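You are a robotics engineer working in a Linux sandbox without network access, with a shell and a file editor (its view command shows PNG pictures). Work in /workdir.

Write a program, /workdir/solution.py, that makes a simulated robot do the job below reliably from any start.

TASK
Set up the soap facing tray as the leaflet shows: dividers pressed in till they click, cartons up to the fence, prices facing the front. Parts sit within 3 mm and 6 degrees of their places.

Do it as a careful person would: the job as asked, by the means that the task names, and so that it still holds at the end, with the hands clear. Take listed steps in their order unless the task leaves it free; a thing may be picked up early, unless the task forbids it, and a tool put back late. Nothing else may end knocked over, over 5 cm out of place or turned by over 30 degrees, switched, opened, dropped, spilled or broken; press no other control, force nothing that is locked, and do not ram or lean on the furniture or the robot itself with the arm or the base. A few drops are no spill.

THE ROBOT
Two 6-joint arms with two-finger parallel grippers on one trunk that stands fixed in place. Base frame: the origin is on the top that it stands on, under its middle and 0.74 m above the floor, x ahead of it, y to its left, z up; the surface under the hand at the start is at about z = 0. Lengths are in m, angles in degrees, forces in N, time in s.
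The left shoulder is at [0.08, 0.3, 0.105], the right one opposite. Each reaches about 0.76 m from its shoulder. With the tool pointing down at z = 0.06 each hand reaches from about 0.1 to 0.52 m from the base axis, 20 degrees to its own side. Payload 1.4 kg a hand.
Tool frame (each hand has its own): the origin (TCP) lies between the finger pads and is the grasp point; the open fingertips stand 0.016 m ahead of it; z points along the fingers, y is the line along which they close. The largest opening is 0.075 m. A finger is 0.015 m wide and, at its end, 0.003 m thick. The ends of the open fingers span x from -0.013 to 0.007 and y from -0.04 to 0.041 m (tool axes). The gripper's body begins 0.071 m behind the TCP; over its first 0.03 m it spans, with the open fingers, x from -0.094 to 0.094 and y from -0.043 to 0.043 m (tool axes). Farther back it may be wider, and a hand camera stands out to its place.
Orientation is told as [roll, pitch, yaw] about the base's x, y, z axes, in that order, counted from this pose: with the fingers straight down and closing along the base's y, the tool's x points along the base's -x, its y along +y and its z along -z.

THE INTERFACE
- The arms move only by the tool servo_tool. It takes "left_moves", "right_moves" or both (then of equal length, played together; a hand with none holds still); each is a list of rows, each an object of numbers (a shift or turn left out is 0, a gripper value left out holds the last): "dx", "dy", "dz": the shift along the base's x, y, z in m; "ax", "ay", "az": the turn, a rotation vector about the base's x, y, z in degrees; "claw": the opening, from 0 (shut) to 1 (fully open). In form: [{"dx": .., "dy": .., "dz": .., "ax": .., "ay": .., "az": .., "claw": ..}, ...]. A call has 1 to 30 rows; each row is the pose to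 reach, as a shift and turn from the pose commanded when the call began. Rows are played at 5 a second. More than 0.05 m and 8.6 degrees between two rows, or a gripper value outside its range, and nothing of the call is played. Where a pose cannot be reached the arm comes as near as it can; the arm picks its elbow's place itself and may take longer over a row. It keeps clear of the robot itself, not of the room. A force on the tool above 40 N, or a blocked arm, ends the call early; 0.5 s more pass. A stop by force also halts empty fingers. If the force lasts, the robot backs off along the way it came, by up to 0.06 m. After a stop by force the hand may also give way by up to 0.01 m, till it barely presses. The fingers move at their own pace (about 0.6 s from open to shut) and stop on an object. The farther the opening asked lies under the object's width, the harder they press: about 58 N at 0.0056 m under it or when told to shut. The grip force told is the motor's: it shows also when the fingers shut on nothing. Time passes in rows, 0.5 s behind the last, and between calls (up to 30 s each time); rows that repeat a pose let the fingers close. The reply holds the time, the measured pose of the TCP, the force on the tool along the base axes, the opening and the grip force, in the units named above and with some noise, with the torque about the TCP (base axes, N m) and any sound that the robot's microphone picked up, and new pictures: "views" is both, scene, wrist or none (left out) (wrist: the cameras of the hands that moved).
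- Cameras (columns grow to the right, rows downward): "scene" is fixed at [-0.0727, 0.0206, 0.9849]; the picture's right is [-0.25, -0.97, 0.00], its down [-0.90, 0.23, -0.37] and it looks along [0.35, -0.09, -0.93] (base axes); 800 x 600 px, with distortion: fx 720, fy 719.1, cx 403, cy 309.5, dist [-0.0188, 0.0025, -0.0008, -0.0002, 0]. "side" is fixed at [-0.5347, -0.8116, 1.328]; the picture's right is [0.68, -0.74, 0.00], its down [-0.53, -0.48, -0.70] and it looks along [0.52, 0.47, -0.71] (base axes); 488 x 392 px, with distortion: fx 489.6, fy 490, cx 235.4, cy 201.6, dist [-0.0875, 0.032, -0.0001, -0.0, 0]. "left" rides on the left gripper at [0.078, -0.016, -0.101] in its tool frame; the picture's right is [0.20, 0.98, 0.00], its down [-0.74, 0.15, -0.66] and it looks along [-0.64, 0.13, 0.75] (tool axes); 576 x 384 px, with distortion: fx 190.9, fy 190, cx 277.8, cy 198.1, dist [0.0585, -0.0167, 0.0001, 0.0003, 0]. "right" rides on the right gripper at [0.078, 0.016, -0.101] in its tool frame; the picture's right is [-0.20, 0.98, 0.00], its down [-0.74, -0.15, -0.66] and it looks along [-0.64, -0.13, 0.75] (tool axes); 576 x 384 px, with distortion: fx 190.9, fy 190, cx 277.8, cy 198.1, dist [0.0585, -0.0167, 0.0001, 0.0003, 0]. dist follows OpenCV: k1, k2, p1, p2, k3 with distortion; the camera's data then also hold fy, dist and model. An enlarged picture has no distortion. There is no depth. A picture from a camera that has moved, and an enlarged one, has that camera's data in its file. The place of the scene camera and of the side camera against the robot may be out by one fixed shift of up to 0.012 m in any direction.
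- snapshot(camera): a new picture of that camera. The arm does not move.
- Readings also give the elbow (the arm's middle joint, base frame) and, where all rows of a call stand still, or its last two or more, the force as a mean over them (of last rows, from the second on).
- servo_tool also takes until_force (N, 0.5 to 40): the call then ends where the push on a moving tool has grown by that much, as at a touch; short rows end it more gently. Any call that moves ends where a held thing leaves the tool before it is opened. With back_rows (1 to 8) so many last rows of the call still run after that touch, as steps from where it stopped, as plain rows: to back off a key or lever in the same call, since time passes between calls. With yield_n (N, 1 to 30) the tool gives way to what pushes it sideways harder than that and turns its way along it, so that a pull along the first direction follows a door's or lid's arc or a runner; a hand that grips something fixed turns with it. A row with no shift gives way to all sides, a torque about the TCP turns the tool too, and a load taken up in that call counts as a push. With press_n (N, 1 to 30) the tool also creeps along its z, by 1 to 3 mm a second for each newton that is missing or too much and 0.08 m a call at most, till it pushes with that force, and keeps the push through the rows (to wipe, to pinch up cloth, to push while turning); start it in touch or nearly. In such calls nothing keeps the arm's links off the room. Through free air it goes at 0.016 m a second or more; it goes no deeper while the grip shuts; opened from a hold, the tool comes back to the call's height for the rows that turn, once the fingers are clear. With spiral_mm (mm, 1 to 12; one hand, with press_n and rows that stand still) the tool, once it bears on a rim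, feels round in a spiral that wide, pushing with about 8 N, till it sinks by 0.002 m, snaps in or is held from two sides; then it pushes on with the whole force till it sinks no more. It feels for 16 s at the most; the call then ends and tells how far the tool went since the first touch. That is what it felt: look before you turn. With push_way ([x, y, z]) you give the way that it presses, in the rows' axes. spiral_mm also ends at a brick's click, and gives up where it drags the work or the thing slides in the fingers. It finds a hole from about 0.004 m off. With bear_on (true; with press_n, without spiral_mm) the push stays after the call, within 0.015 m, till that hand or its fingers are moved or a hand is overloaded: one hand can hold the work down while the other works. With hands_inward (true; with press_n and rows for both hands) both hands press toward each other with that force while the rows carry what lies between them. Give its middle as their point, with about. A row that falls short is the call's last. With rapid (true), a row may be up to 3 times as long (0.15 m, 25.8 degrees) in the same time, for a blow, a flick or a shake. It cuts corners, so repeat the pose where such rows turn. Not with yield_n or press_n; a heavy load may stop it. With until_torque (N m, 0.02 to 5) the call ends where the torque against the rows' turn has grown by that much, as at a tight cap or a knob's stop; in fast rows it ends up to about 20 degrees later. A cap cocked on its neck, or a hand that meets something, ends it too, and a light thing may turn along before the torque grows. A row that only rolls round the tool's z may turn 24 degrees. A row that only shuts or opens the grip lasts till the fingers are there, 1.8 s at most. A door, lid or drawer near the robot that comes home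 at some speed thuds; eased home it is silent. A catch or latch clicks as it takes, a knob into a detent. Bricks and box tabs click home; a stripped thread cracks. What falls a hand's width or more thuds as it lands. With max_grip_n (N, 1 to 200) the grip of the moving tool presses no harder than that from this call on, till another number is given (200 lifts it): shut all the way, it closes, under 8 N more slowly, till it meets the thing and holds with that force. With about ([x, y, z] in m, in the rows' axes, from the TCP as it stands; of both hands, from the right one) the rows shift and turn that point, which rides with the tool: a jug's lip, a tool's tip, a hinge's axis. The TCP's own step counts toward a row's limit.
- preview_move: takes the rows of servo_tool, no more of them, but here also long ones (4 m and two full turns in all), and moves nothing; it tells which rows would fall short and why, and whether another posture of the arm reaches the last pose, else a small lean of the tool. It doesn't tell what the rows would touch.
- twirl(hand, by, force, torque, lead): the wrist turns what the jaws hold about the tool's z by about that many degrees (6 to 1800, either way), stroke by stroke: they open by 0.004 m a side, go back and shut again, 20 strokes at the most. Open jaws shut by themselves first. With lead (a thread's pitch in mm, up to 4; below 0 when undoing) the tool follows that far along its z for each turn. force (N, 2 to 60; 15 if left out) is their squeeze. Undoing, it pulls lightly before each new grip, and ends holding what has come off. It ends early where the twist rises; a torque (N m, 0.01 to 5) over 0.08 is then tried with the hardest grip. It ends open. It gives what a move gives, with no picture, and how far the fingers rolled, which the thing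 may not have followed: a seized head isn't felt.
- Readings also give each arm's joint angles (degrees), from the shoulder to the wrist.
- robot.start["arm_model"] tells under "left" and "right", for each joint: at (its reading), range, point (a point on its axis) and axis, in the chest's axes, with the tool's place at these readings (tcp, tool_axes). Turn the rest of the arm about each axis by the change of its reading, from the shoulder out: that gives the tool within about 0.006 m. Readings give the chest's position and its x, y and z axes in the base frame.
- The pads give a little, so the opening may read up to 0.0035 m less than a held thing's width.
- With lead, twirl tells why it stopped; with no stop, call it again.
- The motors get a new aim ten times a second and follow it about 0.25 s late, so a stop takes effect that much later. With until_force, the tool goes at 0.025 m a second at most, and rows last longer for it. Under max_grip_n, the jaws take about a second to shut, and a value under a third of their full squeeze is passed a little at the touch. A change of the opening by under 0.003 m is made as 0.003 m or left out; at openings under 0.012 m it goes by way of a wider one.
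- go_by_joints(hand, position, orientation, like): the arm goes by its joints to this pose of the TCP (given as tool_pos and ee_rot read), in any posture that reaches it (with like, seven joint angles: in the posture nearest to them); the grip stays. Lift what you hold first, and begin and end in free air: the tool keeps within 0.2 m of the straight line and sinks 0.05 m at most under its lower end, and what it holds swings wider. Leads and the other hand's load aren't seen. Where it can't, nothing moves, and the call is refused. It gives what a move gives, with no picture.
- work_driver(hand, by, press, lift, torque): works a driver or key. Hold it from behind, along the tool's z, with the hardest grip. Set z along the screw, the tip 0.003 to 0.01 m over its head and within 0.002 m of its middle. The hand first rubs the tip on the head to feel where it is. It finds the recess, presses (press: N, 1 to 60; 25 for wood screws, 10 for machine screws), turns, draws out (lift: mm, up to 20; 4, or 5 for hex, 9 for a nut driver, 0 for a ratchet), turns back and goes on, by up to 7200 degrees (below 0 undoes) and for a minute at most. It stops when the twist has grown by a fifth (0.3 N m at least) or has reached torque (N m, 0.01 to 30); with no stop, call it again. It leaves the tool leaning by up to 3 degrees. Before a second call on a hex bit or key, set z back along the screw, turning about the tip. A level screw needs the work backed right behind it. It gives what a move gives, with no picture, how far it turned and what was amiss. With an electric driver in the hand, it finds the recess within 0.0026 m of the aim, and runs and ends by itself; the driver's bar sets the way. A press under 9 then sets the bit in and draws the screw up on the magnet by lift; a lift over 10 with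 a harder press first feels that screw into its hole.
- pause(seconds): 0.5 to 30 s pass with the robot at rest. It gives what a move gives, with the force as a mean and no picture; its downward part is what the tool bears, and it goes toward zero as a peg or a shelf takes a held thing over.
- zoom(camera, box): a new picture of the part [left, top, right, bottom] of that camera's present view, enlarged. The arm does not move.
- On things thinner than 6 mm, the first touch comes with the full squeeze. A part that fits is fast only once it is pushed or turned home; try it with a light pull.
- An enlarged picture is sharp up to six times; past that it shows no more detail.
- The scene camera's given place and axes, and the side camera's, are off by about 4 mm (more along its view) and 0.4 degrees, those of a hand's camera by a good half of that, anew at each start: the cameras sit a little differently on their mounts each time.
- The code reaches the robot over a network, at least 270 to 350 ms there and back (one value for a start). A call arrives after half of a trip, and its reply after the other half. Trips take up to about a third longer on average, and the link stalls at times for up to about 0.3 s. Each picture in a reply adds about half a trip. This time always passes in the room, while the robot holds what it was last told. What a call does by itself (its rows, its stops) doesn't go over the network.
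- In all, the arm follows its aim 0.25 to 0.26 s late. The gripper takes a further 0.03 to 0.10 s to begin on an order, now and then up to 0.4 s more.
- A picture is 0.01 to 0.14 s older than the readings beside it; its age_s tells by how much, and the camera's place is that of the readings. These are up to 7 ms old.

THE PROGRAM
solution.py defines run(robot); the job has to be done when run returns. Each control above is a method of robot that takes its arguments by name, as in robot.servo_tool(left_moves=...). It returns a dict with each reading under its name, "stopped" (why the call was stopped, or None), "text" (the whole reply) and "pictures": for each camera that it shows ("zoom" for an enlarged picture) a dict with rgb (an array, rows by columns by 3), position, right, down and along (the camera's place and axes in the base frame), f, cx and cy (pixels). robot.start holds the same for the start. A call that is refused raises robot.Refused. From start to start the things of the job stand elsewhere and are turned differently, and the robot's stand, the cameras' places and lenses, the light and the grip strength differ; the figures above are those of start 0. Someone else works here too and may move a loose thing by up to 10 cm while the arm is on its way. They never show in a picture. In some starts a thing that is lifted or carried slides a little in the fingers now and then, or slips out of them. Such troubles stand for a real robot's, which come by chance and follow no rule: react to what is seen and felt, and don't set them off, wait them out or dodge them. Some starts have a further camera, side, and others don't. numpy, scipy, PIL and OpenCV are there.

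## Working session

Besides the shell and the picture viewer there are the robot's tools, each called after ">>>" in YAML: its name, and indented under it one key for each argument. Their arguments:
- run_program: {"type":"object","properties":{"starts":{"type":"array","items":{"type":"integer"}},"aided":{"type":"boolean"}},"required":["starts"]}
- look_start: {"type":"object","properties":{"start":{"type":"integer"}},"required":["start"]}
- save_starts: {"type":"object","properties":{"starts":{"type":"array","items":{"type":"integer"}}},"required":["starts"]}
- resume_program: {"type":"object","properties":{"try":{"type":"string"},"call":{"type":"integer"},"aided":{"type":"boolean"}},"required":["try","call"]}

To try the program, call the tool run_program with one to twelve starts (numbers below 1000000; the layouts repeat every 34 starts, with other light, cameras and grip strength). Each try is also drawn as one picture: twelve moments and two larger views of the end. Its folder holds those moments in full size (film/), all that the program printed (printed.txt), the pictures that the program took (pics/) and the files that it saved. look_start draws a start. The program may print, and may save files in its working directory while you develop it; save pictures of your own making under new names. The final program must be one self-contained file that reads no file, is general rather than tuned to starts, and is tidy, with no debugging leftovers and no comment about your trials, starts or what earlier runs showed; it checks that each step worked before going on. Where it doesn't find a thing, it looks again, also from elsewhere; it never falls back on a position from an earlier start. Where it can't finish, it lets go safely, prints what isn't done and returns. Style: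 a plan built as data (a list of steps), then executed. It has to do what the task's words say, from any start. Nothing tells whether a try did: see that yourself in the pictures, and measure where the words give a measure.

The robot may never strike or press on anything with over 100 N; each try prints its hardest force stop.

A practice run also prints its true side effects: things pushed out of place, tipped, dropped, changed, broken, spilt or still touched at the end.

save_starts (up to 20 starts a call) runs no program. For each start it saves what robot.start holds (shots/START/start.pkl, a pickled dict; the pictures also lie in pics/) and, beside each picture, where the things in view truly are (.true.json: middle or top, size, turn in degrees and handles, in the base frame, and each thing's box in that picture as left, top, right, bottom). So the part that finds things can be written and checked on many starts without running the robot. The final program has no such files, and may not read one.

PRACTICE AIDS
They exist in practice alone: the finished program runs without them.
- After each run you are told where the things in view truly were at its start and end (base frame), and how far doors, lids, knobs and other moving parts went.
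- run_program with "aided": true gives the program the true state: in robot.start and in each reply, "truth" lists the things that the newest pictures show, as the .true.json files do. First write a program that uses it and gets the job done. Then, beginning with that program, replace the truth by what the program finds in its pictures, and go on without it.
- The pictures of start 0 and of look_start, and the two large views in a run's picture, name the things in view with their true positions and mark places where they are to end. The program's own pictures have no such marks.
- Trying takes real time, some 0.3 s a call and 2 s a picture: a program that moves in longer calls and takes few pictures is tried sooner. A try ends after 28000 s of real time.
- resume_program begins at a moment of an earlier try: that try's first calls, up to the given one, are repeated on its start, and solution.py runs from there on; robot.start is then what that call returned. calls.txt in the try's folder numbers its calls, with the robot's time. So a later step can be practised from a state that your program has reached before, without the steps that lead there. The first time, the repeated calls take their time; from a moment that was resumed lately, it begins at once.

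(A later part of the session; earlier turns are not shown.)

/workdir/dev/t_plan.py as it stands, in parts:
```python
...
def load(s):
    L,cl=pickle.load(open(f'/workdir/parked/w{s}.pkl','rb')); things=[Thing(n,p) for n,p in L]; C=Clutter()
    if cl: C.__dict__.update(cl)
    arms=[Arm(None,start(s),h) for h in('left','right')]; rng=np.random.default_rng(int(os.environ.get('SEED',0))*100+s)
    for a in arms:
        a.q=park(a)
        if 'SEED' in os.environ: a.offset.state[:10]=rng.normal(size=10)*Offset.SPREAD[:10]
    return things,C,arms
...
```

View /workdir/v/a.png

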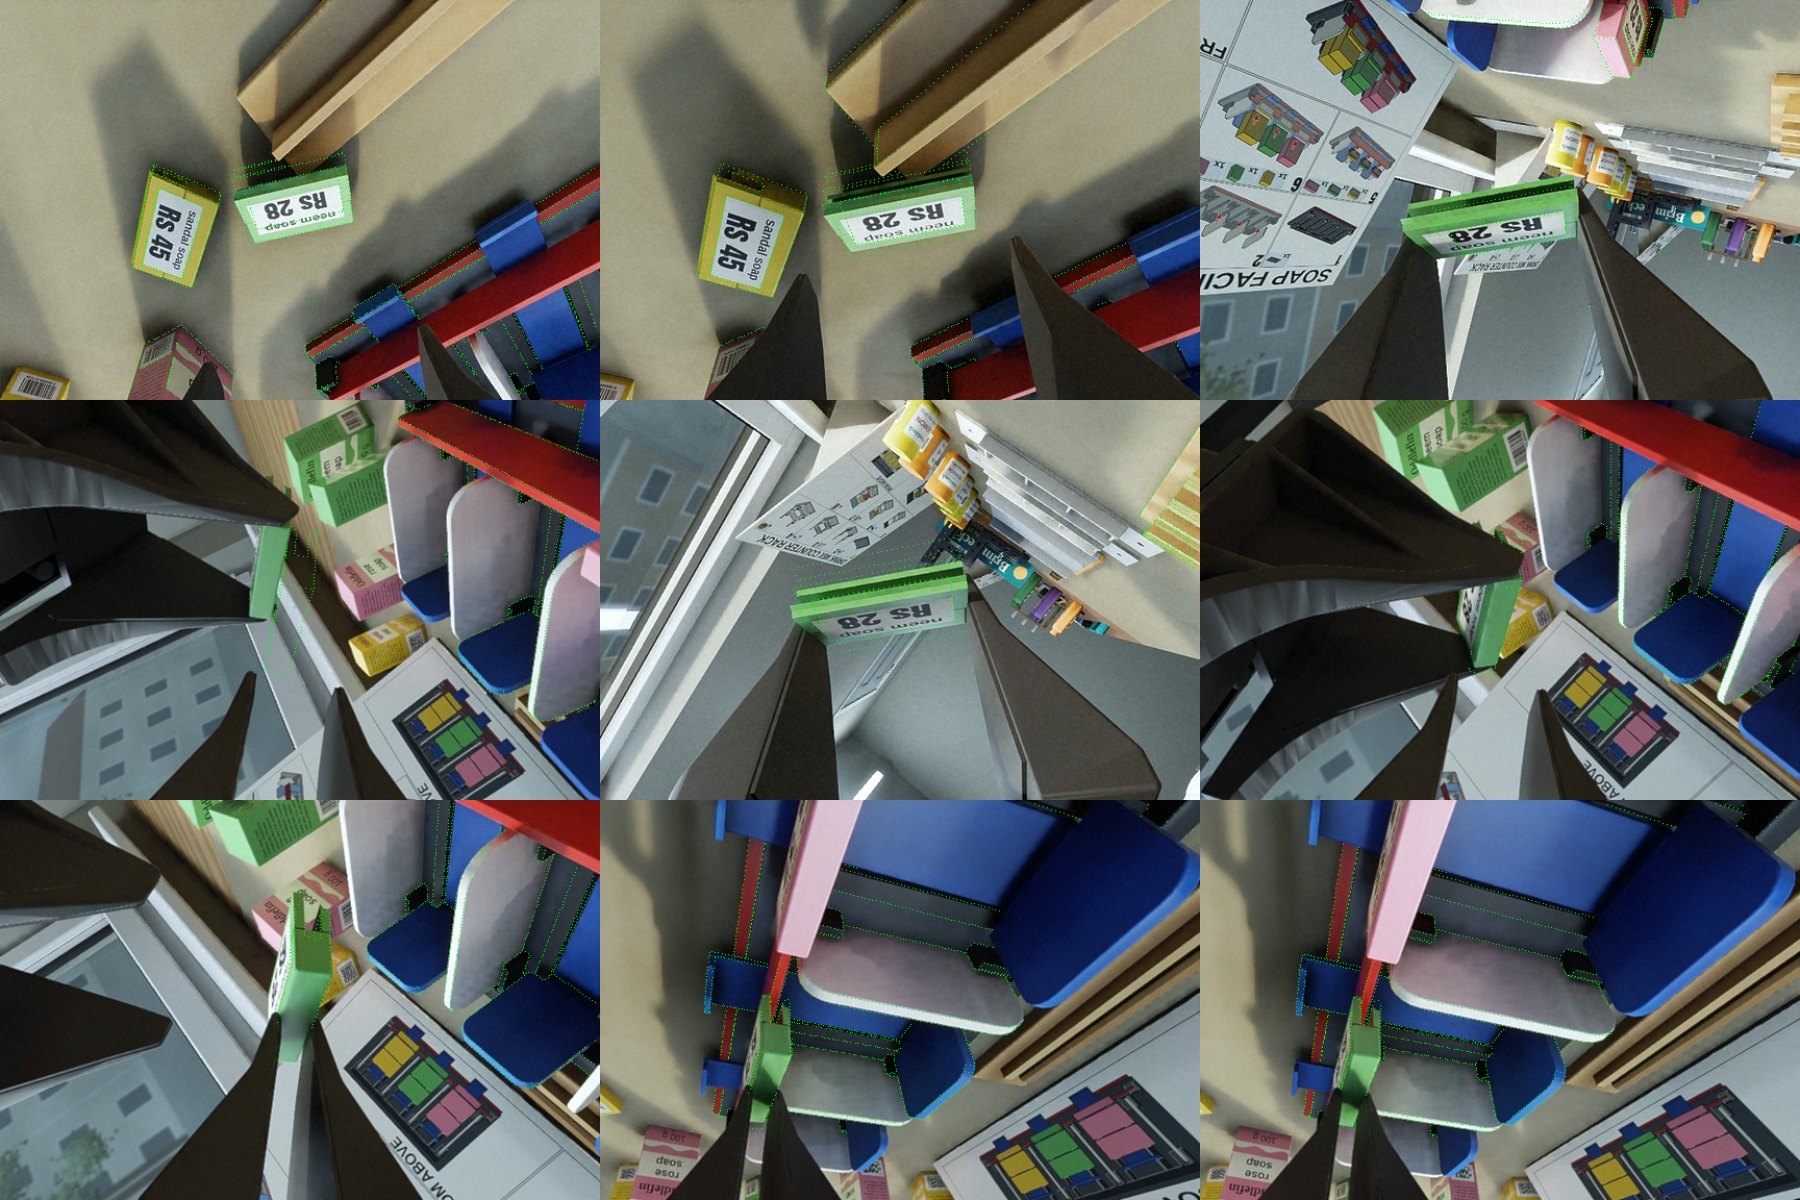

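```bash
cd /workdir && python - <<'EOF'
import json,glob
for k in range(34):
    f=sorted(glob.glob(f'shots/{k}/pics/*scene*.true.json') or glob.glob(f'shots/{k}/*scene*.true.json'))
    d=json.load(open(f[0]))
    d=d if isinstance(d,list) else d.get('things',d)
    if k==13: print([t for t in d if 'green price' in t['name']])
    odd=[]
    for t in d:
        z=t.get('middle',t.get('top'))[2]
        n=t['name']
        exp={'ticket':.005,'carton':.036,'sled':.027,'fence':.023,'divider':.033,'base':.016}.get(n.split()[-1])
        if exp and abs(z-exp)>0.0011: odd.append((n,z))
    print(k,odd) if odd else 0
EOF
cat src/c_fit.py
```

```text
# ---------------------------------------------------------------- pictures

class View:
    """A picture without distortion, in log colours, with its camera's pose."""

    def __init__(self, picture):
        rgb = picture["rgb"]
        self.f, self.c = float(picture["f"]), np.array([picture["cx"], picture["cy"]], float)
        if "dist" in picture:
            lens = np.array([[self.f, 0, self.c[0]], [0, picture["fy"], self.c[1]], [0, 0, 1]])
            plain = np.array([[self.f, 0, self.c[0]], [0, self.f, self.c[1]], [0, 0, 1]])
            maps = cv2.initUndistortRectifyMap(lens, np.array(picture["dist"], float), None, plain,
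                                               rgb.shape[1::-1], cv2.CV_32FC1)
            rgb = cv2.remap(rgb, *maps, cv2.INTER_CUBIC, borderMode=cv2.BORDER_REPLICATE)
        self.rgb = rgb
        self.size = np.array(rgb.shape[1::-1])
        self.soft = cv2.GaussianBlur(rgb.astype(np.float32), (0, 0), 0.7)
        axes = np.array([picture["right"], picture["down"], picture["along"]], float).T
        u, _, vt = np.linalg.svd(axes)
        self.given = frame(u @ vt, picture["position"])
        self.pose = self.given

    def from_above(self):
        """What the camera would show of this view if it looked straight down."""
        above = View({"rgb": np.zeros((720, 720, 3), np.uint8), "f": 170, "cx": 360, "cy": 360,
                      "right": -Y, "down": -X, "along": -Z, "position": self.pose[:3, 3]})
        uv, ahead = self.project(self.pose[:3, 3] + above.rays(np.indices((720, 720))[::-1].transpose(1, 2, 0)))
        above.soft = np.maximum(self.colours(uv), 1) * (self.inside(uv) & (ahead > 0))[..., None]
        above.rgb = above.soft.astype(np.uint8)
        return above

    def project(self, P):
        C = (np.asarray(P) - self.pose[:3, 3]) @ self.pose[:3, :3]
        return self.f * C[..., :2] / np.maximum(C[..., 2:], 1e-3) + self.c, C[..., 2]

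    def rays(self, uv):
        xy = (uv - self.c) / self.f
        return np.concatenate([xy, np.ones_like(xy[..., :1])], -1) @ self.pose[:3, :3].T

    def at_height(self, uv, z):
        d = self.rays(np.asarray(uv, float))
        return self.pose[:3, 3] + d * (z - self.pose[2, 3]) / d[..., 2:]

    def inside(self, uv, margin=2):
        return ((uv > margin) & (uv < self.size - 1 - margin)).all(-1)

    def colours(self, uv):
        flat = uv.reshape(-1, 2).astype(np.float32)
        flat = np.resize(flat, (len(flat) // 1024 + 1, 1024, 2))
        out = cv2.remap(self.soft, flat, None, cv2.INTER_LINEAR, borderMode=cv2.BORDER_REPLICATE)
        return out.reshape(-1, 3)[:uv.size // 2].reshape(uv.shape[:-1] + (3,))


class Camera:
    """Takes pictures and enlarged parts of them. `locate` tells the camera's true pose, given a picture or none.

    `table` is the tone that the table has in them."""

    def __init__(self, call, name, picture, locate):
        self.call, self.name, self.locate, self.table = call, name, locate, np.zeros(3, np.float32)
        self.whole, self.bend, self.kept = View(picture), picture["dist"][:2] if "dist" in picture else (0, 0), []

    def view(self, picture):
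        view = View(picture)
        view.pose = self.locate(view)
        return view

    def shot(self):
        self.kept = []
        return self.view(self.call("snapshot", camera=self.name)["pictures"][self.name])

    def close_up(self, points, most=3.5, anew=False):
        """An enlarged picture that shows the points, as far as the camera does. Earlier ones serve until the next shot."""
        whole = self.whole
        whole.pose = self.locate(None)
        uv, ahead = whole.project(points)
        r2 = np.minimum((((uv - whole.c) / whole.f) ** 2).sum(1, keepdims=True), 3)
        uv = np.clip(whole.c + (uv - whole.c) * (1 + self.bend[0] * r2 + self.bend[1] * r2 ** 2), 0, whole.size - 1)
        lo, hi = uv.min(0), uv.max(0)
        size = np.rint(whole.size * np.clip(((hi - lo + 30) / whole.size).max(), 1 / most, 1))
        self.kept = [] if anew else self.kept
        for corner, span, view in self.kept:
            if span[0] < 1.3 * size[0] and (corner <= np.maximum(lo - 10, 0)).all() and (corner + span >= np.minimum(hi + 10, whole.size)).all():
                view.pose = whole.pose
                return view
        corner = np.clip(np.rint((lo + hi - size) / 2), 0, whole.size - size)
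        reply = self.call("zoom", camera=self.name, box=[int(v) for v in (*corner, *(corner + size))])
        self.kept.append((corner, size, self.view(reply["pictures"]["zoom"])))
        return self.kept[-1][2]


def cast(view, things, uv):
    """For each pixel: the depth, the thing's number, the paint and the normal of what is seen there."""
    eye, d = view.pose[:3, 3], view.rays(uv)
    depth = np.where(d[:, 2] < -1e-6, -eye[2] / np.minimum(d[:, 2], -1e-6), 9.0)
    owner, paint = np.full(len(uv), -1), np.zeros(len(uv), int)
    normal = np.tile(Z, (len(uv), 1))
    order = np.argsort(uv[:, 0])
    us, vs = uv[order, 0], uv[order, 1]
    for k, thing in enumerate(things):
        R = thing.pose[:3, :3]
        local_eye = (eye - thing.pose[:3, 3]) @ R
        spots, ahead = view.project(apply(thing.pose, thing.shape.corners))
        first = 0
        for s in thing.shape.solids:
            part = slice(first, first + len(s.corners))
            first = part.stop
            if ahead[part].max() < 0.005:
                continue
            lo, hi = spots[part].min(0), spots[part].max(0)
            a, b = np.searchsorted(us, (lo[0], hi[0]))
            idx = order[a:b][(vs[a:b] >= lo[1]) & (vs[a:b] <= hi[1])]
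            if not len(idx):
                continue
            normals = s.planes[:, :3] @ R.T
            rate = d[idx] @ normals.T
            t = -(s.planes[:, :3] @ local_eye + s.planes[:, 3]) / np.where(np.abs(rate) < 1e-9, 1e-9, rate)
            enter = np.where(rate < 0, t, -9.0)
            near, far = enter.max(1), np.where(rate >= 0, t, 9.0).min(1)
            hit = (near < far) & (near > 0) & (near < depth[idx])
            idx = idx[hit]
            depth[idx], owner[idx], paint[idx] = near[hit], k, PAINT_NUMBER[s.paint]
            normal[idx] = normals[enter[hit].argmax(1)]
    return depth, owner, paint, normal


def expected_tone(paint, normal):
    level = np.clip(normal[:, 2:], 0, 1)
    return PAINT_TONE[paint, 0] * level + PAINT_TONE[paint, 1] * (1 - level)


def agreement(change, way):
    """How far a change of tone goes a given way; much less if it also goes across."""
    return (change * way).sum(-1) ** 3 / np.maximum((change ** 2).sum(-1), 1e-6)


GRAZE = 0.13


class Edges:
    """The points on the things' edges that should show in a view, and the colour step across each.

    The lines on a face that is seen edge-on run together. Near a hand, a face may be in its shadow or in the sun:
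    the step at a fold may go either way, and one between paints may be that of level faces, or only one of hue."""

    def __init__(self, view, things, chosen, pitch=4.0):
        P, W, who, line = [np.zeros((0, 3))], [np.zeros((0, 3))], [np.zeros(0, int)], [np.zeros(0, int)]
        for k, thing in enumerate(things):
            if thing in chosen:
                P.append(apply(thing.pose, thing.shape.points))
                W.append(thing.shape.ways @ thing.pose[:3, :3].T)
                who.append(np.full(len(P[-1]), k))
                line.append(thing.shape.lines + 10000 * k)
        P, W, who, line = np.vstack(P), np.vstack(W), np.concatenate(who), np.concatenate(line)
        uv, z = view.project(P)
        along = view.project(P + 1.5 * MM * W)[0] - uv
        length = np.linalg.norm(along, axis=1)
        keep = view.inside(uv, 3) & (z > 0.02) & (np.arange(len(P)) * 0.618034 % 1 < length / pitch)
        P, uv, z, who, line, along = P[keep], uv[keep], z[keep], who[keep], line[keep], unit(along[keep])
        n = along[:, ::-1] * (1, -1)
        both = [v.reshape((2, len(P)) + v.shape[1:]) for v in cast(view, things, np.vstack([uv + 0.4 * n, uv - 0.4 * n]))]
        depth, owner, paint, normal = both
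        near = np.abs(depth - z) < 4 * z / view.f
        step = expected_tone(paint[0], normal[0]) - expected_tone(paint[1], normal[1])
        same = paint[0] == paint[1]
        shaded = ~same & (normal[..., 2] < 0.7).any(0)
        step[shaded, 0] /= 1 + 2 * np.linalg.norm(step[shaded, 1:], axis=1)
        facing = (normal * unit(view.pose[:3, 3] - P)).sum(2) > GRAZE
        keep = ((owner == who) & near & facing).any(0) & (depth > z - 6 * z / view.f).all(0)
        keep &= (np.linalg.norm(step, axis=1) > 0.14) & (paint != PAINT_NUMBER["unknown"]).all(0)
        self.view, self.P, self.uv, self.z, self.n, self.who = view, P[keep], uv[keep], z[keep], n[keep], who[keep]
        self.size = np.linalg.norm(step[keep], axis=1)
        self.step = unit(step[keep]).astype(np.float32)
        self.trust = np.where(same[keep], 0.5, 1.0)
        from_hand = np.min([np.linalg.norm(self.P - t.place, axis=1) for t in things if t.name == "hand"] + [np.ones(len(self.P))], 0)
        self.either = same[keep] & (from_hand < 0.06)
        level = (PAINT_TONE[paint[0], 0] - PAINT_TONE[paint[1], 0])[keep].astype(np.float32) * (from_hand < 0.2)[:, None]
        self.sunlit, self.hue = unit(level), unit(level[:, 1:]) * (np.linalg.norm(level[:, 1:], axis=1) > 0.15)[:, None]
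        self.first = np.diff(line[keep], prepend=-1) > 0

    def pull(self):
        """How many pixels each point moves across its edge, per metre that it moves in space."""
        v = self.view
        g = np.c_[self.n * v.f, -(self.n * (self.uv - v.c)).sum(1)] / self.z[:, None]
        return g @ v.pose[:3, :3].T

    def profile(self, reach):
        """How well the picture shows the expected step at each whole pixel across the edge. Highlights are paler."""
        offsets = np.arange(-reach - 1, reach + 2)
        spots = self.uv[:, None] + offsets[:, None] * self.n[:, None]
        along = self.n[:, None, ::-1] * (1.2, -1.2)
        rgb = (self.view.colours(spots) + self.view.colours(spots + along) + self.view.colours(spots - along)) / 3
        t = tone(rgb)
        change = t[:, 2:] - t[:, :-2]
        vivid = np.clip((252 - np.maximum(rgb[:, 2:], rgb[:, :-2]).max(2, keepdims=True)) / 35, 0.3, 1) ** np.float32((0, 1, 1))
        match = agreement(change, unit(self.step[:, None] * vivid))
        match = np.maximum(match, -match * self.either[:, None])
        if self.sunlit.any():
            match = np.max([match, 0.7 * agreement(change, unit(self.sunlit[:, None] * vivid)), 0.6 * agreement(change[..., 1:], self.hue[:, None])], 0)
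        match *= self.view.inside(spots[:, 1:-1], 1)
        return match, np.linalg.norm(rgb[:, 2:] - rgb[:, :-2], axis=2)


class Freedom:
    """Lets things or views move together: the spreads (or covariance) of three shifts and three turns in a frame."""

    def __init__(self, members, where, spread):
        self.members, self.where = list(members), where
        spread = np.asarray(spread, float)
        self.spread = np.linalg.cholesky(spread + 1e-13 * np.eye(6)) if spread.ndim == 2 else np.diag(spread + 1e-7)
        self.value = np.zeros(6)

    @property
    def change(self):
        return self.spread @ self.value

    def motion(self):
        return self.where @ frame(rot(self.change[3:]), self.change[:3]) @ inv(self.where)

    def columns(self, edges, things):
        sign = np.array([t in self.members for t in things], float)[edges.who] - (edges.view in self.members)
        g, R = edges.pull() * sign[:, None], self.where[:3, :3]
        return np.c_[g @ R, cross(edges.P - apply(self.where, self.change[:3]), g) @ R] @ self.spread


class Fit:
    """Moves the freedoms (inner ones first) until the chosen things' edges lie on those in the views."""

    def __init__(self, views, things, chosen, freedoms, tries=0, pitch=4.0, reach=None):
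        self.views, self.things, self.chosen, self.freedoms = views, things, chosen, freedoms
        self.before = {member: member.pose for f in freedoms for member in f.members}
        self.rng = np.random.default_rng(0)
        self.found, self.count, self.score, self.cover = {}, {}, 0.0, np.eye(6 * len(freedoms))
        if not self.expect(pitch * 1.5):
            return
        reach = reach or int(np.clip(2.6 * np.percentile(np.linalg.norm(self.J, axis=1), 85) + 1, 4, 45))
        self.measure(reach)
        self.settle(self.search(tries, reach))
        for last, r in enumerate((min(reach, 5), 3)):
            if not self.expect(pitch):
                return
            self.measure(r)
            self.settle(self.value, widths=(1.2, 0.8) if last else (2.0, 1.3, 1.0))
        self.judge()

    @property
    def value(self):
        return np.concatenate([f.value for f in self.freedoms])

    def expect(self, pitch):
        """Lists the edge points that should show; tells whether there are enough."""
        self.edges = [e for e in (Edges(v, self.things, self.chosen, pitch) for v in self.views) if len(e.P)]
        if sum(len(e.P) for e in self.edges) < 8:
            return False
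        self.J = np.vstack([np.hstack([f.columns(e, self.things) for f in self.freedoms]) for e in self.edges])
        return True

    def measure(self, reach):
        """Finds the likeliest steps within so many pixels of each edge point."""
        profiles = [e.profile(reach + 1) for e in self.edges]
        match, slope = (np.vstack(v) for v in zip(*profiles))
        self.trust = np.concatenate([e.trust for e in self.edges])
        self.who = np.concatenate([e.who for e in self.edges])
        self.firsts = np.flatnonzero(np.concatenate([e.first for e in self.edges]))
        self.firmness = np.concatenate([1 / (0.3 ** 2 + (0.15 * MM * e.view.f / e.z[e.first]) ** 2) for e in self.edges])
        size = np.concatenate([e.size for e in self.edges])
        mid = match[:, 1:-1]
        peak = (mid >= match[:, :-2]) & (mid > match[:, 2:])
        strength = mid / np.minimum(0.04 + 0.12 * size, 0.2)[:, None]
        self.weight = np.where(peak, strength ** 3 / (1 + strength ** 3), 0) * (0.5 + 0.5 * mid / (mid.max(1, keepdims=True) + 1e-6))
        slope = np.where((slope[:, 1:-1] > slope[:, :-2] * 0.7) & (slope[:, 1:-1] > slope[:, 2:] * 0.7), 1, 0)[..., None] * np.stack(
            [slope[:, :-2], slope[:, 1:-1], slope[:, 2:]], -1)
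        bend = np.maximum(2 * slope[..., 1] - slope[..., 0] - slope[..., 2], 1e-6)
        self.spot = np.arange(-reach, reach + 1) + np.clip(0.5 * (slope[..., 2] - slope[..., 0]) / bend, -0.9, 0.9)
        best = np.argsort(-self.weight, axis=1)[:, :max(3, reach // 3)]
        self.peaks = np.take_along_axis(self.spot, best, 1), np.take_along_axis(self.weight, best, 1)

    def improve(self, value, start, width):
        """One step towards the edges that lie within about `width` pixels; gives the new value and its score.

        The points of one edge share an error, so a long edge counts for little more than a short one."""
        spot, weight = self.peaks
        off = spot - (self.J @ (value - start))[:, None]
        near = weight * np.exp(-0.5 * (off / width) ** 2)
        total = near.sum(1)
        gain = self.trust * total / (total + 0.15) / (1.2 * width) ** 2
        rows = np.c_[self.J, (near * off).sum(1) / (total + 1e-9)]
        sums = np.add.reduceat(rows * gain[:, None], self.firsts)
        normal = rows.T @ (rows * gain[:, None]) - sums.T @ (sums / (self.firmness + np.add.reduceat(gain, self.firsts))[:, None])
        self.cover = normal[:-1, :-1] + np.eye(len(value))
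        step = np.linalg.solve(self.cover, normal[:-1, -1] - value)
        self.near = near.max(1)
        return value + step, float(self.trust @ self.near) - 1.0 * float(value @ value)

    def search(self, tries, reach):
        """Starts from several places within the spreads, and keeps the one that ends best."""
        start = self.value
        seeds = [start]
        if tries:
            draws = self.rng.normal(size=(60 * tries, len(start)))
            rows = self.rng.permutation(len(self.J))[:300]
            blur = max(1.5, reach / 7)
            spot, weight = (v[rows] for v in self.peaks)
            grid = np.arange(-reach, reach + 1)
            table = (weight[..., None] * np.exp(-0.5 * ((spot[..., None] - grid) / blur) ** 2)).max(1)
            table = np.pad(table * self.trust[rows, None], ((0, 0), (1, 1)))
            cells = np.clip(np.rint(draws @ self.J[rows].T).astype(int) + reach + 1, 0, 2 * reach + 2)
            seeds += list(start + draws[np.argsort(-table[np.arange(len(rows)), cells].sum(1))[:tries]])
        results = []
        for k, value in enumerate(seeds):
            width = reach / 2.5 if k == 0 else max(2.5, reach / 5)
            while width > 1.3:
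                value, score = self.improve(value, start, width)
                width *= 0.8
            for _ in range(2):
                value, score = self.improve(value, start, 1.3)
            results.append((score, k, value))
        if tries:
            value = start
            for width in (2.0, 1.6, 1.3, 1.3):
                value, score = self.improve(value, start, width)
            results.append((score, -1, value))
        return max(results, key=lambda r: r[0])[2]

    def settle(self, value, widths=(1.3,)):
        start = self.value
        for width in widths:
            for _ in range(2):
                value, self.score = self.improve(value, start, width)
        self.undo()
        for k, f in enumerate(self.freedoms):
            f.value = value[6 * k:6 * k + 6]
            for member in f.members:
                member.pose = f.motion() @ member.pose

    def undo(self):
        for member, pose in self.before.items():
            member.pose = pose

    def judge(self):
        for k in set(self.who):
            mine = self.who == k
            self.count[self.things[k]] = int(mine.sum())
            self.found[self.things[k]] = float(np.average(self.near[mine] > 0.2, weights=self.trust[mine]))

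    def share(self, *things):
        """The share of the things' expected edge points that were found."""
        count = sum(self.count.get(t, 0) for t in things)
        return sum(self.found[t] * self.count[t] for t in things if t in self.count) / count if count >= 12 else 0.0

    def doubt(self, freedom):
        """The covariance that is left of a freedom's shifts and turns."""
        k = 6 * self.freedoms.index(freedom)
        return freedom.spread @ np.linalg.inv(self.cover)[k:k + 6, k:k + 6] @ freedom.spread.TTraceback (most recent call last):
  File "<stdin>", line 9, in <module>
TypeError: 'NoneType' object is not subscriptable
```

```bash
cd /workdir && python - <<'EOF'
import json,glob
for k in range(34):
    f=sorted(glob.glob(f'shots/{k}/pics/*.true.json'))
    odd=set()
    for ff in f:
      d=json.load(open(ff))
      d=d if isinstance(d,list) else d.get('things',d)
      for t in d:
        if k==13 and 'green price' in t['name']: print(t)
        p=t.get('middle') or t.get('top')
        if not p: continue
        z=p[2]
        n=t['name']
        exp={'ticket':.005,'carton':.036,'sled':.027,'fence':.023,'divider':.033,'base':.016}.get(n.split()[-1])
        if exp and abs(z-exp)>0.0011: odd.add((n,z))
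    print(k,odd) if odd else 0
EOF
cat src/e_find.py | sed -n 150,263p; cat src/f_world.py
```

```text
{'name': 'green price ticket', 'centre': [0.244, -0.095, 0.011], 'size': [0.048, 0.01, 0.031], 'yaw': -116.0, 'tilt': 113, 'foot_top_z': [0.0, 0.022]}
{'name': 'green price ticket', 'centre': [0.244, -0.095, 0.011], 'size': [0.048, 0.01, 0.031], 'yaw': -116.0, 'tilt': 113, 'foot_top_z': [0.0, 0.022]}
{'name': 'green price ticket', 'centre': [0.244, -0.095, 0.011], 'size': [0.048, 0.01, 0.031], 'yaw': -116.0, 'tilt': 113, 'foot_top_z': [0.0, 0.022], 'box': [411, 339, 446, 360]}
{'name': 'green price ticket', 'centre': [0.244, -0.095, 0.011], 'size': [0.048, 0.01, 0.031], 'yaw': -116.0, 'tilt': 113, 'foot_top_z': [0.0, 0.022], 'box': [242, 193, 262, 203]}


class Relief:
    """The height of whatever is known, all over the table."""

    CELL = 0.002

    def __init__(self, things):
        self.corner = WORK_AREA[0] - 0.2
        self.height = np.zeros(np.ceil((WORK_AREA[1] + 0.2 - self.corner) / self.CELL).astype(int), np.float32)
        for corners in sorted((apply(t.pose, s.corners) for t in things for s in t.shape.solids), key=lambda c: c[:, 2].max()):
            cells = np.rint(16 * (corners[:, :2] - self.corner) / self.CELL).astype(np.int32)[:, ::-1]
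            cv2.fillConvexPoly(self.height, cv2.convexHull(np.ascontiguousarray(cells)), float(corners[:, 2].max()), cv2.LINE_8, 4)
        self.height = cv2.erode(self.height, np.ones((2, 2), np.uint8))

    def gaps(self, points):
        """How far each set of points would have to sink to rest."""
        cells = np.clip(np.rint((points[..., :2] - self.corner) / self.CELL).astype(int), 0, np.array(self.height.shape) - 1)
        return np.sort(points[..., 2] - self.height[cells[..., 0], cells[..., 1]], -1)[..., 1]

    def settle(self, part, eye):
        """Moves a part along the line of sight until it rests. One that nearly lies flat on the table is laid flat; tells if so."""
        middle, faces = apply(part.pose, part.shape.middle), ConvexHull(part.shape.corners - part.shape.middle).equations
        faces = faces[faces[:, :3] @ part.pose[2, :3] < -np.cos(7 * DEG)]
        flat = len(faces) > 0 and self.gaps(apply(part.pose, part_skin(part.name)) * (1, 1, 0)) == 0
        tip = rot(cross(part.pose[:3, :3] @ faces[faces[:, 3].argmax(), :3], -Z)) if flat else np.eye(3)
        pose = shift(*middle) @ frame(tip) @ shift(*-middle) @ part.pose
        sink = self.gaps(apply(pose, part_skin(part.name)))
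        flat = flat and abs(sink) < 0.012
        part.pose = moved(pose if flat else part.pose, (eye - middle) * np.clip(sink, -0.012, 0.012) / (eye - middle)[2] * (-1 if flat else -0.5))
        return flat


def silhouette_scores(view, evidence, shape, poses):
    """The evidence that the shape covers at each pose."""
    spots = np.rint(16 * view.project(placed(poses, shape.corners))[0]).astype(np.int32)
    ends = np.cumsum([len(s.corners) for s in shape.solids])
    parts = [slice(end - len(s.corners), end) for s, end in zip(shape.solids, ends) if s.paint not in ("label", "unknown")]
    scores = []
    for uv in spots:
        lo, hi = np.maximum(uv.min(0) // 16, 0), np.maximum(uv.max(0) // 16 + 2, 0)
        window = evidence[lo[1]:hi[1], lo[0]:hi[0]]
        mask = np.zeros(window.shape, np.uint8)
        for part in parts if window.size else ():
            cv2.fillConvexPoly(mask, cv2.convexHull((uv[part] - 16 * lo).astype(np.int32)), 1, cv2.LINE_8, 4)
        scores.append(window[mask > 0].sum())
    return np.array(scores)


def likely_poses(view, evidence, relief, name, seed, most=8):
    """Poses of a part, any way up and on top of anything, whose outlines cover the evidence round a pixel; the best first."""
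    rng, shape, skin_points, eye = np.random.default_rng(0), SHAPES[name], part_skin(name), view.pose[:3, 3]

    def scores_of(turned, middles):
        """Moves each middle along its line of sight until the part rests, then scores the poses."""
        poses = np.tile(np.eye(4), (len(turned), 1, 1))
        poses[:, :3, :3] = turned
        for _ in range(3):
            poses[:, :3, 3] = middles - turned @ shape.middle
            gaps = relief.gaps(placed(poses, skin_points))
            middles = middles - (middles - eye) * (gaps / (middles - eye)[:, 2])[:, None]
        return poses, silhouette_scores(view, evidence, shape, poses) * (1 - np.abs(gaps) / 0.1 - 0.4 * (poses[:, 2, 3] - poses[:, 2, 3].min()))

    level = [(turn(Z, yaw) @ side)[:3, :3] for side in SIX_SIDES for yaw in np.arange(0, 360, 10) * DEG]
    turned = np.concatenate([level, Rotation.from_quat(rng.normal(size=(1200, 4))).as_matrix()])
    poses, scores = scores_of(turned, np.tile(view.at_height(seed, 0.02), (len(turned), 1)))
    best = np.r_[np.argsort(-scores[:len(level)])[:24], len(level) + np.argsort(-scores[len(level):])[:40]]
    poses, scores = poses[best], scores[best]
    tips = np.r_[np.tile((0, 0, 1), (24, 1)), np.ones((40, 3))]
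    for spread in np.repeat((1, 0.7, 0.45, 0.25), 14):
        nudges = Rotation.from_rotvec(rng.normal(size=(len(poses), 3)) * tips * spread * 10 * DEG).as_matrix()
        new, values = scores_of(nudges @ poses[:, :3, :3], placed(poses, shape.middle[None])[:, 0] + rng.normal(size=(len(poses), 3)) * spread * (0.006, 0.006, 0))
        poses, scores = np.where((values > scores)[:, None, None], new, poses), np.maximum(values, scores)
    chosen = []
    for k in np.argsort(-scores * (1.06 - 0.06 * tips[:, 0])):
        alike = (np.abs(np.diag(poses[k, :3, :3].T @ pose[:3, :3])).min() > 0.975 and norm(poses[k, :3, 3] - pose[:3, 3]) < 0.012 for _, pose in chosen)
        if scores[k] > 0.7 * scores.max() and not any(alike):
            chosen.append((scores[k], poses[k]))
    return chosen[:most]


class Clutter:
    """A map of how tall unknown things on the table may be, from what a view shows that is neither table nor kit."""

    CELL, TALLEST = 0.008, 0.12

    def __init__(self, survey=None):
        self.corner = WORK_AREA[0] - 0.1
        self.height = np.zeros(np.ceil((WORK_AREA[1] + 0.1 - self.corner) / self.CELL).astype(int))
        if survey:
            view = survey.view
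            odd = cv2.morphologyEx(((survey.maps["table"] < 0.15) & ~survey.hidden).astype(np.uint8), cv2.MORPH_OPEN, np.ones((7, 7), np.uint8))
            odd = cv2.morphologyEx(odd, cv2.MORPH_CLOSE, np.ones((9, 9), np.uint8))
            cells = np.indices(self.height.shape).transpose(1, 2, 0) * self.CELL + self.corner
            standing = np.ones(self.height.shape, bool)
            for z in np.arange(0.005, self.TALLEST, 0.01):
                uv = view.project(np.dstack([cells, np.full(self.height.shape, z)]))[0]
                u, v = np.clip(np.rint(uv).astype(int), 0, view.size - 1).transpose(2, 0, 1)
                standing &= (odd[v, u] > 0) & view.inside(uv)
                self.height += 0.01 * standing
        self.away = cv2.distanceTransform((self.height == 0).astype(np.uint8), cv2.DIST_L2, 3).clip(0, 100) * self.CELL
        self.height = cv2.dilate(self.height, np.ones((3, 3)))

    def cells(self, points):
        cells = np.clip(np.rint((points[..., :2] - self.corner) / self.CELL).astype(int), 0, np.array(self.height.shape) - 1)
        return cells[..., 0], cells[..., 1]

    def distance(self, points):
        return self.away[self.cells(points)]

    def price(self, points):
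        """What it costs to put each set of points where something may be."""
        height = self.height[self.cells(points)]
        return np.minimum(60 * ((height - points[..., 2]) * (height > 0)).max(-1, initial=0), 3)

# ---------------------------------------------------------------- where everything is

def resting(name, *turns):
    """Poses on the table, one for each of the given turns."""
    return [moved(T, -Z * apply(T, SHAPES[name].corners)[:, 2].min()) for T in turns]


def flat_freedom(things, shift_by, turn_by, lift=0.0, tilt=0.0):
    return Freedom(things, frame(None, things[0].place), (shift_by, shift_by, lift, tilt, tilt, turn_by))


def joined(*parts):
    return Shape([Solid(apply(pose, s.corners) / MM, s.paint) for name, pose in parts for s in SHAPES[name].solids])


UPRIGHT, ON_BACK, ON_FACE = np.eye(4), turn(X, -np.pi / 2), turn(X, np.pi / 2)
HALF_TURNS = [turn(axis, np.pi) for axis in (Z, X, Y)]
SIX_SIDES = [UPRIGHT, ON_BACK, ON_FACE, turn(Y, -np.pi / 2), turn(Y, np.pi / 2), HALF_TURNS[1]]

# What comes as one: its name, the paint to look for, that paint's area from above, and its members.
GROUPS = [
    ("tray", "plate", 0.03, [("tray", UPRIGHT)]),
    ("stand", "red", 0.002, [("stand", UPRIGHT), ("fence", shift(0, 0, 0.0225))]),
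    ("rack", "wood", 0.015, [("rack", UPRIGHT)] + [("divider", shift(x * MM, 0, 0.033)) for x in RACK_SLOTS]),
    ("rail", "wood", 0.006, [("rail", UPRIGHT)])]

# The parts by paint: name, how many, and how they lie if they come loose.
LOOSE = {
    "blue": [("sled", 3, [UPRIGHT])], "white": [("divider", 4, [])], "red": [("fence", 1, [])],
    **{paint: [(f"{paint} carton", 2, [UPRIGHT]), (f"{paint} ticket", 1, [ON_BACK])] for paint in LANES}}
# The slots that take a part: the holder, and the part's middle there (mm).
SLOTS = {"divider": [("tray", (x, 3.4, 33)) for x in SOCKETS] + [("rack", (x, 0, 33)) for x in RACK_SLOTS],
         "fence": [("stand", (0, 0, 22.5))]}
# The turns after which a part has nearly the same outline, but is another way round.
MISTAKABLE = {"divider": HALF_TURNS[1:2], "fence": [], "carton": HALF_TURNS[1:2], "sled": [], "ticket": HALF_TURNS}
ASTRAY_DOUBT = np.array([3 * MM] * 3 + [5 * DEG] * 3)
TURN_DOUBT = {"tray": 0.02, "stand": 0.02, "rail": 0.02, "rack": 0.03, "fence": 0.03, "sled": 0.05, "divider": 0.05}


def empty_slots(name, things):
    """The poses that a part can have in empty slots, each with its holder."""
    slots = [(holder.pose @ shift(*np.array(at) * MM), holder) for owner, at in SLOTS.get(name, ()) for holder in things if holder.name == owner]
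    return [(pose, holder) for pose, holder in slots if all(norm(t.place - pose[:3, 3]) > 0.015 for t in things if t.name == name)]


def paint_share(camera, around, thing):
    """The share of the thing's upper faces that shows in its paint, of what should show."""
    paint, view = thing.shape.solids[0].paint, camera.close_up(thing.corners)
    uv = view.project(thing.corners)[0]
    uv = pixel_grid(uv.min(0), uv.max(0), 2)
    _, owner, paints, normal = cast(view, [thing] + around, uv)
    uv = uv[(owner == 0) & (paints == PAINT_NUMBER[paint]) & (normal[:, 2] > 0.7) & view.inside(uv)]
    return (Survey.classify(tone(view.colours(uv))[None] - camera.table)[paint] > 0.4).mean() if len(uv) > 20 else 0.7


def print_vote(view, around, ticket):
    """How well the face that a ticket turns to the camera agrees with its pose, from -1.5 to 1.5.

    Only the label has print, and the heavy print of the price lies in its lower half."""
    front = unit(ticket.place - view.pose[:3, 3]) @ ticket.pose[:3, 1]
    spots = np.mgrid[-13.5:14:1.5, :1, -6:6.1:1].transpose(1, 2, 3, 0)[:, 0] * MM - 5.3 * MM * np.sign(front) * Y
    uv = view.project(apply(ticket.pose, spots))[0]
    seen = (cast(view, [ticket] + around, uv.reshape(-1, 2))[1] == 0).reshape(uv.shape[:2]) & view.inside(uv)
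    seen, bright = seen & seen[:, ::-1], tone(view.colours(uv))[..., 0]
    if abs(front) < 0.25 or (seen[1:] & seen[:-1]).mean() < 0.25:
        return 0.0
    printed = np.clip((np.abs(np.diff(bright, axis=0))[seen[1:] & seen[:-1]].mean() - 0.055) / 0.035, -1, 1)
    upright = np.tanh((bright - bright[:, ::-1])[:, 6:][seen[:, 6:]].mean() / 0.12)
    return printed + 0.5 * upright if front > 0 else -printed


def best_fit(view, around, part, spread):
    """Fits a part, free to shift and turn, in each way round that it might be mistaken for. Earlier pictures keep their vote.

    Gives the share of its edges that show."""
    results = []
    for flip in [UPRIGHT] + MISTAKABLE[part.kind]:
        trial = Thing(part.name, part.pose @ flip)
        for scale in (1, 0.4):
            fit = Fit([view], around + [trial], [trial], [Freedom([trial], shift(*apply(trial.pose, trial.shape.middle)), scale * spread)], 6)
        share = fit.share(trial) * min(1.0, fit.count.get(trial, 0) / 60) + 0.02 + 0.03 * (trial.pose[2, 2] > 0.9)
        vote = share + part.lead * (flip is UPRIGHT) + (0.18 * print_vote(view, around, trial) if part.kind == "ticket" else 0)
        results.append((vote, len(results), share, trial.pose))
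    trace('   flips', part.name, round(part.lead, 2), np.round([r[2] for r in results], 2), np.round([r[0] for r in results], 2))  #DBG
    vote, k, share, part.pose = max(results)
    part.lead = min(0.2, vote - max((other[0] for other in results if other[1] != k), default=0))
    return share


class World:
    """The things on the table, as the cameras show them."""

    def __init__(self):
        self.things, self.groups, self.suspects = [], {group[0]: group for group in GROUPS}, set()
        self.fast, self.unseen, self.forgotten, self.backdrop = [], [], [], {}

    def named(self, name):
        return [t for t in self.things if t.name == name]

    def riders(self, holder):
        """The parts that stand in a tray, rack or stand."""
        def stands_in(part):
            local = apply(inv(holder.pose), part.place)
            return (np.abs(local[:2]) < holder.shape.hi[:2]).all() and local[2] < 0.056

        return [t for t in self.things if holder.name in self.groups and t.name not in (*self.groups, "leaflet") and stands_in(t)]

    def seated(self):
        return [t for tray in self.named("tray") for t in self.riders(tray)]

    def is_fast(self, thing):
        """Whether this is a divider in a socket that has clicked."""
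        return thing.kind == "divider" and any(norm((tray.pose @ seat)[:3, 3] - thing.place) < 0.01 for tray in self.named("tray") for seat in self.fast)

    def forget(self, thing):
        """Gives up the place of a thing. A holder will be looked for with what stood in it."""
        lost = [thing] + self.riders(thing)
        if thing.name in self.groups:
            self.groups[thing.name] = *self.groups[thing.name][:3], [(t.name, inv(thing.pose) @ t.pose) for t in lost]
        self.things, self.forgotten = [t for t in self.things if t not in lost], self.forgotten + lost

    def review(self, camera, view, blockers, held):
        """Checks each thing against a view, and forgets those that are gone.

        What is on the tray, and what seems to have moved, is looked at closely."""
        seated = [t for t in self.seated() if t not in held and not self.is_fast(t)]
        close = {*self.suspects, *seated, *(self.named("tray") if seated else ())}
        self.unseen = []
        for thing in sorted(self.things, key=lambda t: t.name not in self.groups):
            if thing not in self.things or thing in held or thing.name == "leaflet" or self.is_fast(thing):
                continue
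            if thing in close or not self.is_steady(view, thing, blockers):
                thing.doubt = max(0.4 * MM if thing in seated else 1.6 * MM, thing.astray * 2 * MM)
                if not self.is_there(camera, thing, blockers):
                    trace('FORGET', thing.name)  #DBG
                    self.forget(thing)
                    self.unseen += [thing] * (thing in seated and not thing.astray)
        self.suspects = set()

    def is_there(self, camera, thing, blockers):
        """Fits a thing, with what stands in it, near its known place.

        The farther off it is found, the better its edges have to fit; and much better if its paint does not show."""
        group = {t: t.pose for t in [thing] + self.riders(thing)}
        around = [t for t in self.things if t is not thing] + blockers
        bare = 0.65 if thing.kind != "sled" and not thing.astray and thing in self.seated() else 0.42
        for doubt in (1, 3):
            share = self.inspect(camera, list(group), blockers, doubt)
            least = 0.2 if thing.name in self.groups else np.interp(paint_share(camera, around, thing), (0.6, 0.8), (bare, 0.2))
            trace('   inspect' if thing in self.suspects or doubt > 1 else '   seated', thing.name, share and round(share, 2), round(least, 2), np.round(gap(group[thing], thing.pose)[[0, 1, 5]] * 1000, 1), seat_error(self, thing))  #DBG
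            if share is not None and share > min(max(least, 0.57), least + 40 * norm(thing.place - group[thing][:3, 3])):
                return True
            for t, pose in group.items():
                t.pose = pose
            if share is None:
                return True
        return False

    def is_steady(self, view, thing, blockers):
        """Whether a view shows the thing at its place, or at least nothing against that."""
        fit = Fit([view], self.things + blockers, [thing], [flat_freedom([thing], 0.0015, 0.015)], pitch=2.5)
        fit.undo()
        trace('   review', thing.name, round(fit.share(thing), 2), fit.count.get(thing, 0), np.round(fit.freedoms[0].change[:2] * 1000, 1)) if not fit.share(thing) > 0.5 else 0  #DBG
        return fit.count.get(thing, 0) < 25 or (fit.share(thing) > 0.45 and norm(fit.freedoms[0].change[:2]) < 0.003)

    def is_complete(self):
        return all(self.named(name) for name in (*self.groups, "leaflet")) and all(paint in self.backdrop and not self.missing(paint) for paint in LOOSE)

    def inspect(self, camera, things, blockers, doubt=1.0):
        """Fits things that move as one to an enlarged picture; gives the share of their edges that it shows, or None if they are hidden."""
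        view, first = camera.close_up(corners_of(things)), things[0]
        around = [t for t in self.things if t not in things] + blockers
        fit = Fit([view], around + things, things, [flat_freedom(things, 0.003 * doubt, TURN_DOUBT.get(first.kind, 0.1))], round(8 * doubt))
        if first.kind == "ticket" and first.pose[2, 1] < -0.7:
            first.pose = max((first.pose, first.pose @ HALF_TURNS[2]), key=lambda pose: print_vote(view, around, Thing(first.name, pose)))
        return fit.share(*things) if sum(fit.count.values()) >= 30 else None

    def find_leaflet(self, survey, blockers):
        """Finds the leaflet, which faces the robot, by its coloured drawings and then by its outline, in light or in shade."""
        shape, stack = joined(("leaflet", UPRIGHT)), survey.evidence(1.0)
        shape.middle = np.array([0.106, 0.016, 0.033])
        found = [survey.match(shape, "green", [UPRIGHT], seed, stack, np.arange(-93, -86, 3) * DEG, 0.02)
                 for seed in survey.seeds("green", 0.0005, 14)]
        pose, agree = max(found, key=lambda f: f[1], default=(None, 0))
        if agree > 0.3:
            sheets = [Thing("sheet", pose, sheet) for sheet in SHEETS]
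            scores = [Fit([survey.view], self.things + blockers + [t], [t], [flat_freedom([t], 0.008, 0.04)], 8).score for t in sheets]
            trace('leaflet', round(agree, 2), np.round(scores))  #DBG
            self.things.append(Thing("leaflet", sheets[np.argmax(scores)].pose))
            survey.claim(self.things[-1])

    def find_group(self, camera, survey, blockers, name, paint, area, members):
        shape, stack, found = joined(*members), survey.evidence(1.0), []
        for seed in survey.seeds(paint, area, 6):
            pose, agree = survey.match(shape, paint, [UPRIGHT], seed, stack, np.arange(-np.pi, 0, 6 * DEG))
            for flip in ((0, np.pi) if name == "tray" else (0,)) if agree > 0.15 else ():
                things = [Thing(n, pose @ turn(Z, flip) @ T) for n, T in members]
                fit = Fit([survey.view], self.things + things + blockers, things, [flat_freedom(things, 0.005, 0.04)], 8)
                found.append((agree + 0.7 * max(fit.share(t) for t in things[:2]), len(found), agree, things))
        found = sorted(found, reverse=True)[:3]
        found = [(agree + (self.inspect(camera, things, blockers) or 0), k, agree, things)
                 for score, k, agree, things in found if score > max(0.4, found[0][0] - 0.3)]
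        trace(name, np.round([f[0] for f in found], 2))  #DBG
        SCORES.append((name, sorted([f[0] for f in found])[::-1][:1]))  #DBG
        if found and max(found)[0] > (0.55 if name == "rail" else 0.7):
            self.things += max(found)[3]
            for thing in max(found)[3]:
                survey.claim(thing)

    def find_loose(self, camera, survey, blockers, paint):
        """Adds the best match of a missing part that lies on the table as usual; tells whether there was one."""
        stack, found = survey.evidence(0.6), []
        for seed in survey.seeds(paint, 0.001, 8):
            for name, usual in self.missing(paint):
                for rest in resting(name, *usual):
                    for half in (0, np.pi) if name == "sled" else (0,):
                        turns = half + np.arange(0, np.pi, 12 * DEG)
                        pose, agree = survey.match(SHAPES[name], paint, [rest], seed, stack, turns)
                        if agree > 0.15:
                            thing = Thing(name, pose)
                            fit = Fit([survey.view], self.things + [thing] + blockers, [thing], [flat_freedom([thing], 0.003, 0.1)], 6)
                            found.append((agree + 0.7 * fit.share(thing), len(found), agree, thing))
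        found = sorted(found, reverse=True)[:4]
        trace(paint, [(f[3].kind, round(f[0], 2)) for f in found])  #DBG
        found = [(0.6 * agree + (self.inspect(camera, [thing], blockers) or 0), k, agree, thing)
                 for score, k, agree, thing in found if score > max(0.4, found[0][0] - 0.3)]
        trace('   ', [(f[3].kind, round(f[0], 2), round(f[2], 2)) for f in found])  #DBG
        if not found or max(found)[0] < 0.75:
            return False
        SCORES.append((max(found)[3].name, [max(found)[0]]))  #DBG
        self.things.append(max(found)[3])
        survey.claim(self.things[-1])
        return True

    def distrust(self, part):
        """How much less a match counts for each time that such a part was wrongly taken to be there."""
        return 0.07 * sum(t.astray and t.name == part.name and norm(t.place - part.place) < 0.025 for t in self.forgotten)

    def find_slotted(self, camera, blockers, name):
        """Adds a missing part if it has fallen into a slot; tells whether it has."""
        for pose, holder in empty_slots(name, self.things):
            part = Thing(name, pose)
            share = best_fit(camera.close_up(holder.corners), self.things + blockers, part, 0.6 * ASTRAY_DOUBT)
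            trace('slot', holder.name, round(share, 2), np.round(gap(pose, part.pose) * 1000, 1))  #DBG
            if share - self.distrust(part) > 0.68 and norm(part.place - pose[:3, 3]) < 0.012:
                part.astray = True
                self.things.append(part)
                return True
        return False

    def find_astray(self, camera, survey, blockers, paint):
        """Adds a missing part that lies anyhow, if a patch of its paint turns out to be one; tells whether one did.

        The part has to cover paint that no known thing explains."""
        view, around, relief = survey.view, self.things + blockers, Relief(self.things)
        seen, against = survey.unexplained(paint, around)
        if camera.name == "scene":
            seen = seen * (1 - self.backdrop.get(paint, 0))
        seen, size = np.clip((seen - 0.2) / 0.65, 0, 1), 0.001 * view.f / view.pose[2, 3]
        if paint in LANES:
            near = cv2.dilate(cv2.GaussianBlur(seen, (0, 0), 2 * size), np.ones((int(40 * size) | 1,) * 2, np.uint8))
            seen = np.minimum(seen + near * survey.unexplained("white", around)[0], 1)
            seen = cv2.morphologyEx(seen, cv2.MORPH_CLOSE, np.ones((int(12 * size) | 1,) * 2, np.uint8))

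        def worth(part):
            share = best_fit(camera.close_up(part.corners, 6), around, part, ASTRAY_DOUBT)
            covered = seen[outline(view, part)]
            return share - self.distrust(part) - 2 * max(0, 0.35 - covered.sum() / max(covered.size, 1))

        dense = cv2.GaussianBlur(seen, (0, 0), (12 if paint in LANES else 25) * size)
        for _ in range(5):
            _, peak, _, seed = cv2.minMaxLoc(dense)
            cv2.circle(dense, seed, int(60 * size), 0, -1)
            found = sorted(((score / size ** 2, Thing(name, pose)) for name, _ in self.missing(paint) if peak > 0.06
                            for score, pose in likely_poses(view, seen - against, relief, name, seed)), key=lambda f: -f[0])
            fits = [(worth(part) + 0.3 * (score / found[0][0] - 1), k, part)
                    for k, (score, part) in enumerate(found[:10]) if score > max(130, 0.55 * found[0][0])]
            trace('astray', paint, seed, round(peak, 2), [round(f[0]) for f in found[:4]], [(round(float(f[0]), 2), f[2].kind, np.round(f[2].place * 1000).tolist(), np.round(f[2].pose[2, :3], 1).tolist()) for f in sorted(fits, reverse=True)[:3]])  #DBG
            if fits and max(fits)[0] > 0.52:
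                part = max(fits)[2]
                relief.settle(part, view.pose[:3, 3])
                part.astray, part.doubt = True, 3 * MM
                self.things.append(part)
                survey.claim(part)
                return True
        return False

    def missing(self, paint):
        return [(name, usual) for name, count, usual in LOOSE[paint] if len(self.named(name)) < count]

    def restore(self, test):
        """Takes back parts that could not be made out in the tray, if they have not turned up elsewhere and pass a test."""
        for part in self.unseen:
            wanted = part not in self.things and any(name == part.name for paint in LOOSE for name, _ in self.missing(paint))
            room = clearances(apply(part.pose, part_skin(part.name)), [t for t in self.things if t.astray], 0.01).min()
            if wanted and room > -4 * MM and test(part):
                trace('RESTORE', part.name)  #DBG
                self.things.append(part)

    def search(self, camera, view, blockers):
        """Looks in a camera's view for whatever has no known place."""
        survey = Survey(view, blockers + self.things + self.unseen)
        camera.table = survey.table
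        if not self.named("leaflet"):
            self.find_leaflet(survey, blockers)
        for group in self.groups.values():
            if not self.named(group[0]):
                self.find_group(camera, survey, blockers, *group)
        for paint in (paint for paint in LOOSE if paint not in self.backdrop or camera.name != "scene"):
            while self.missing(paint) and self.find_loose(camera, survey, blockers, paint):
                pass
        for name in (name for paint in LOOSE for name, _ in self.missing(paint) if all(part.name != name for part in self.unseen)):
            self.find_slotted(camera, blockers, name)
        for paint in sorted(LOOSE, key=lambda paint: sum(part.name in dict(self.missing(paint)) for part in self.unseen) >= len(self.missing(paint))):
            while self.missing(paint) and self.find_astray(camera, survey, blockers, paint):
                self.restore(lambda part: self.is_there(camera, part, blockers))
        self.restore(lambda part: True)
        return survey

    def note_backdrop(self, survey):
        """What shows of a paint when all its parts have first been found is no part of the kit."""
        for paint in (paint for paint in LOOSE if paint not in self.backdrop and not self.missing(paint)):
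            self.backdrop[paint] = cv2.dilate(survey.maps[paint] * survey.open, np.ones((3, 3), np.uint8)).clip(0, 1)
```

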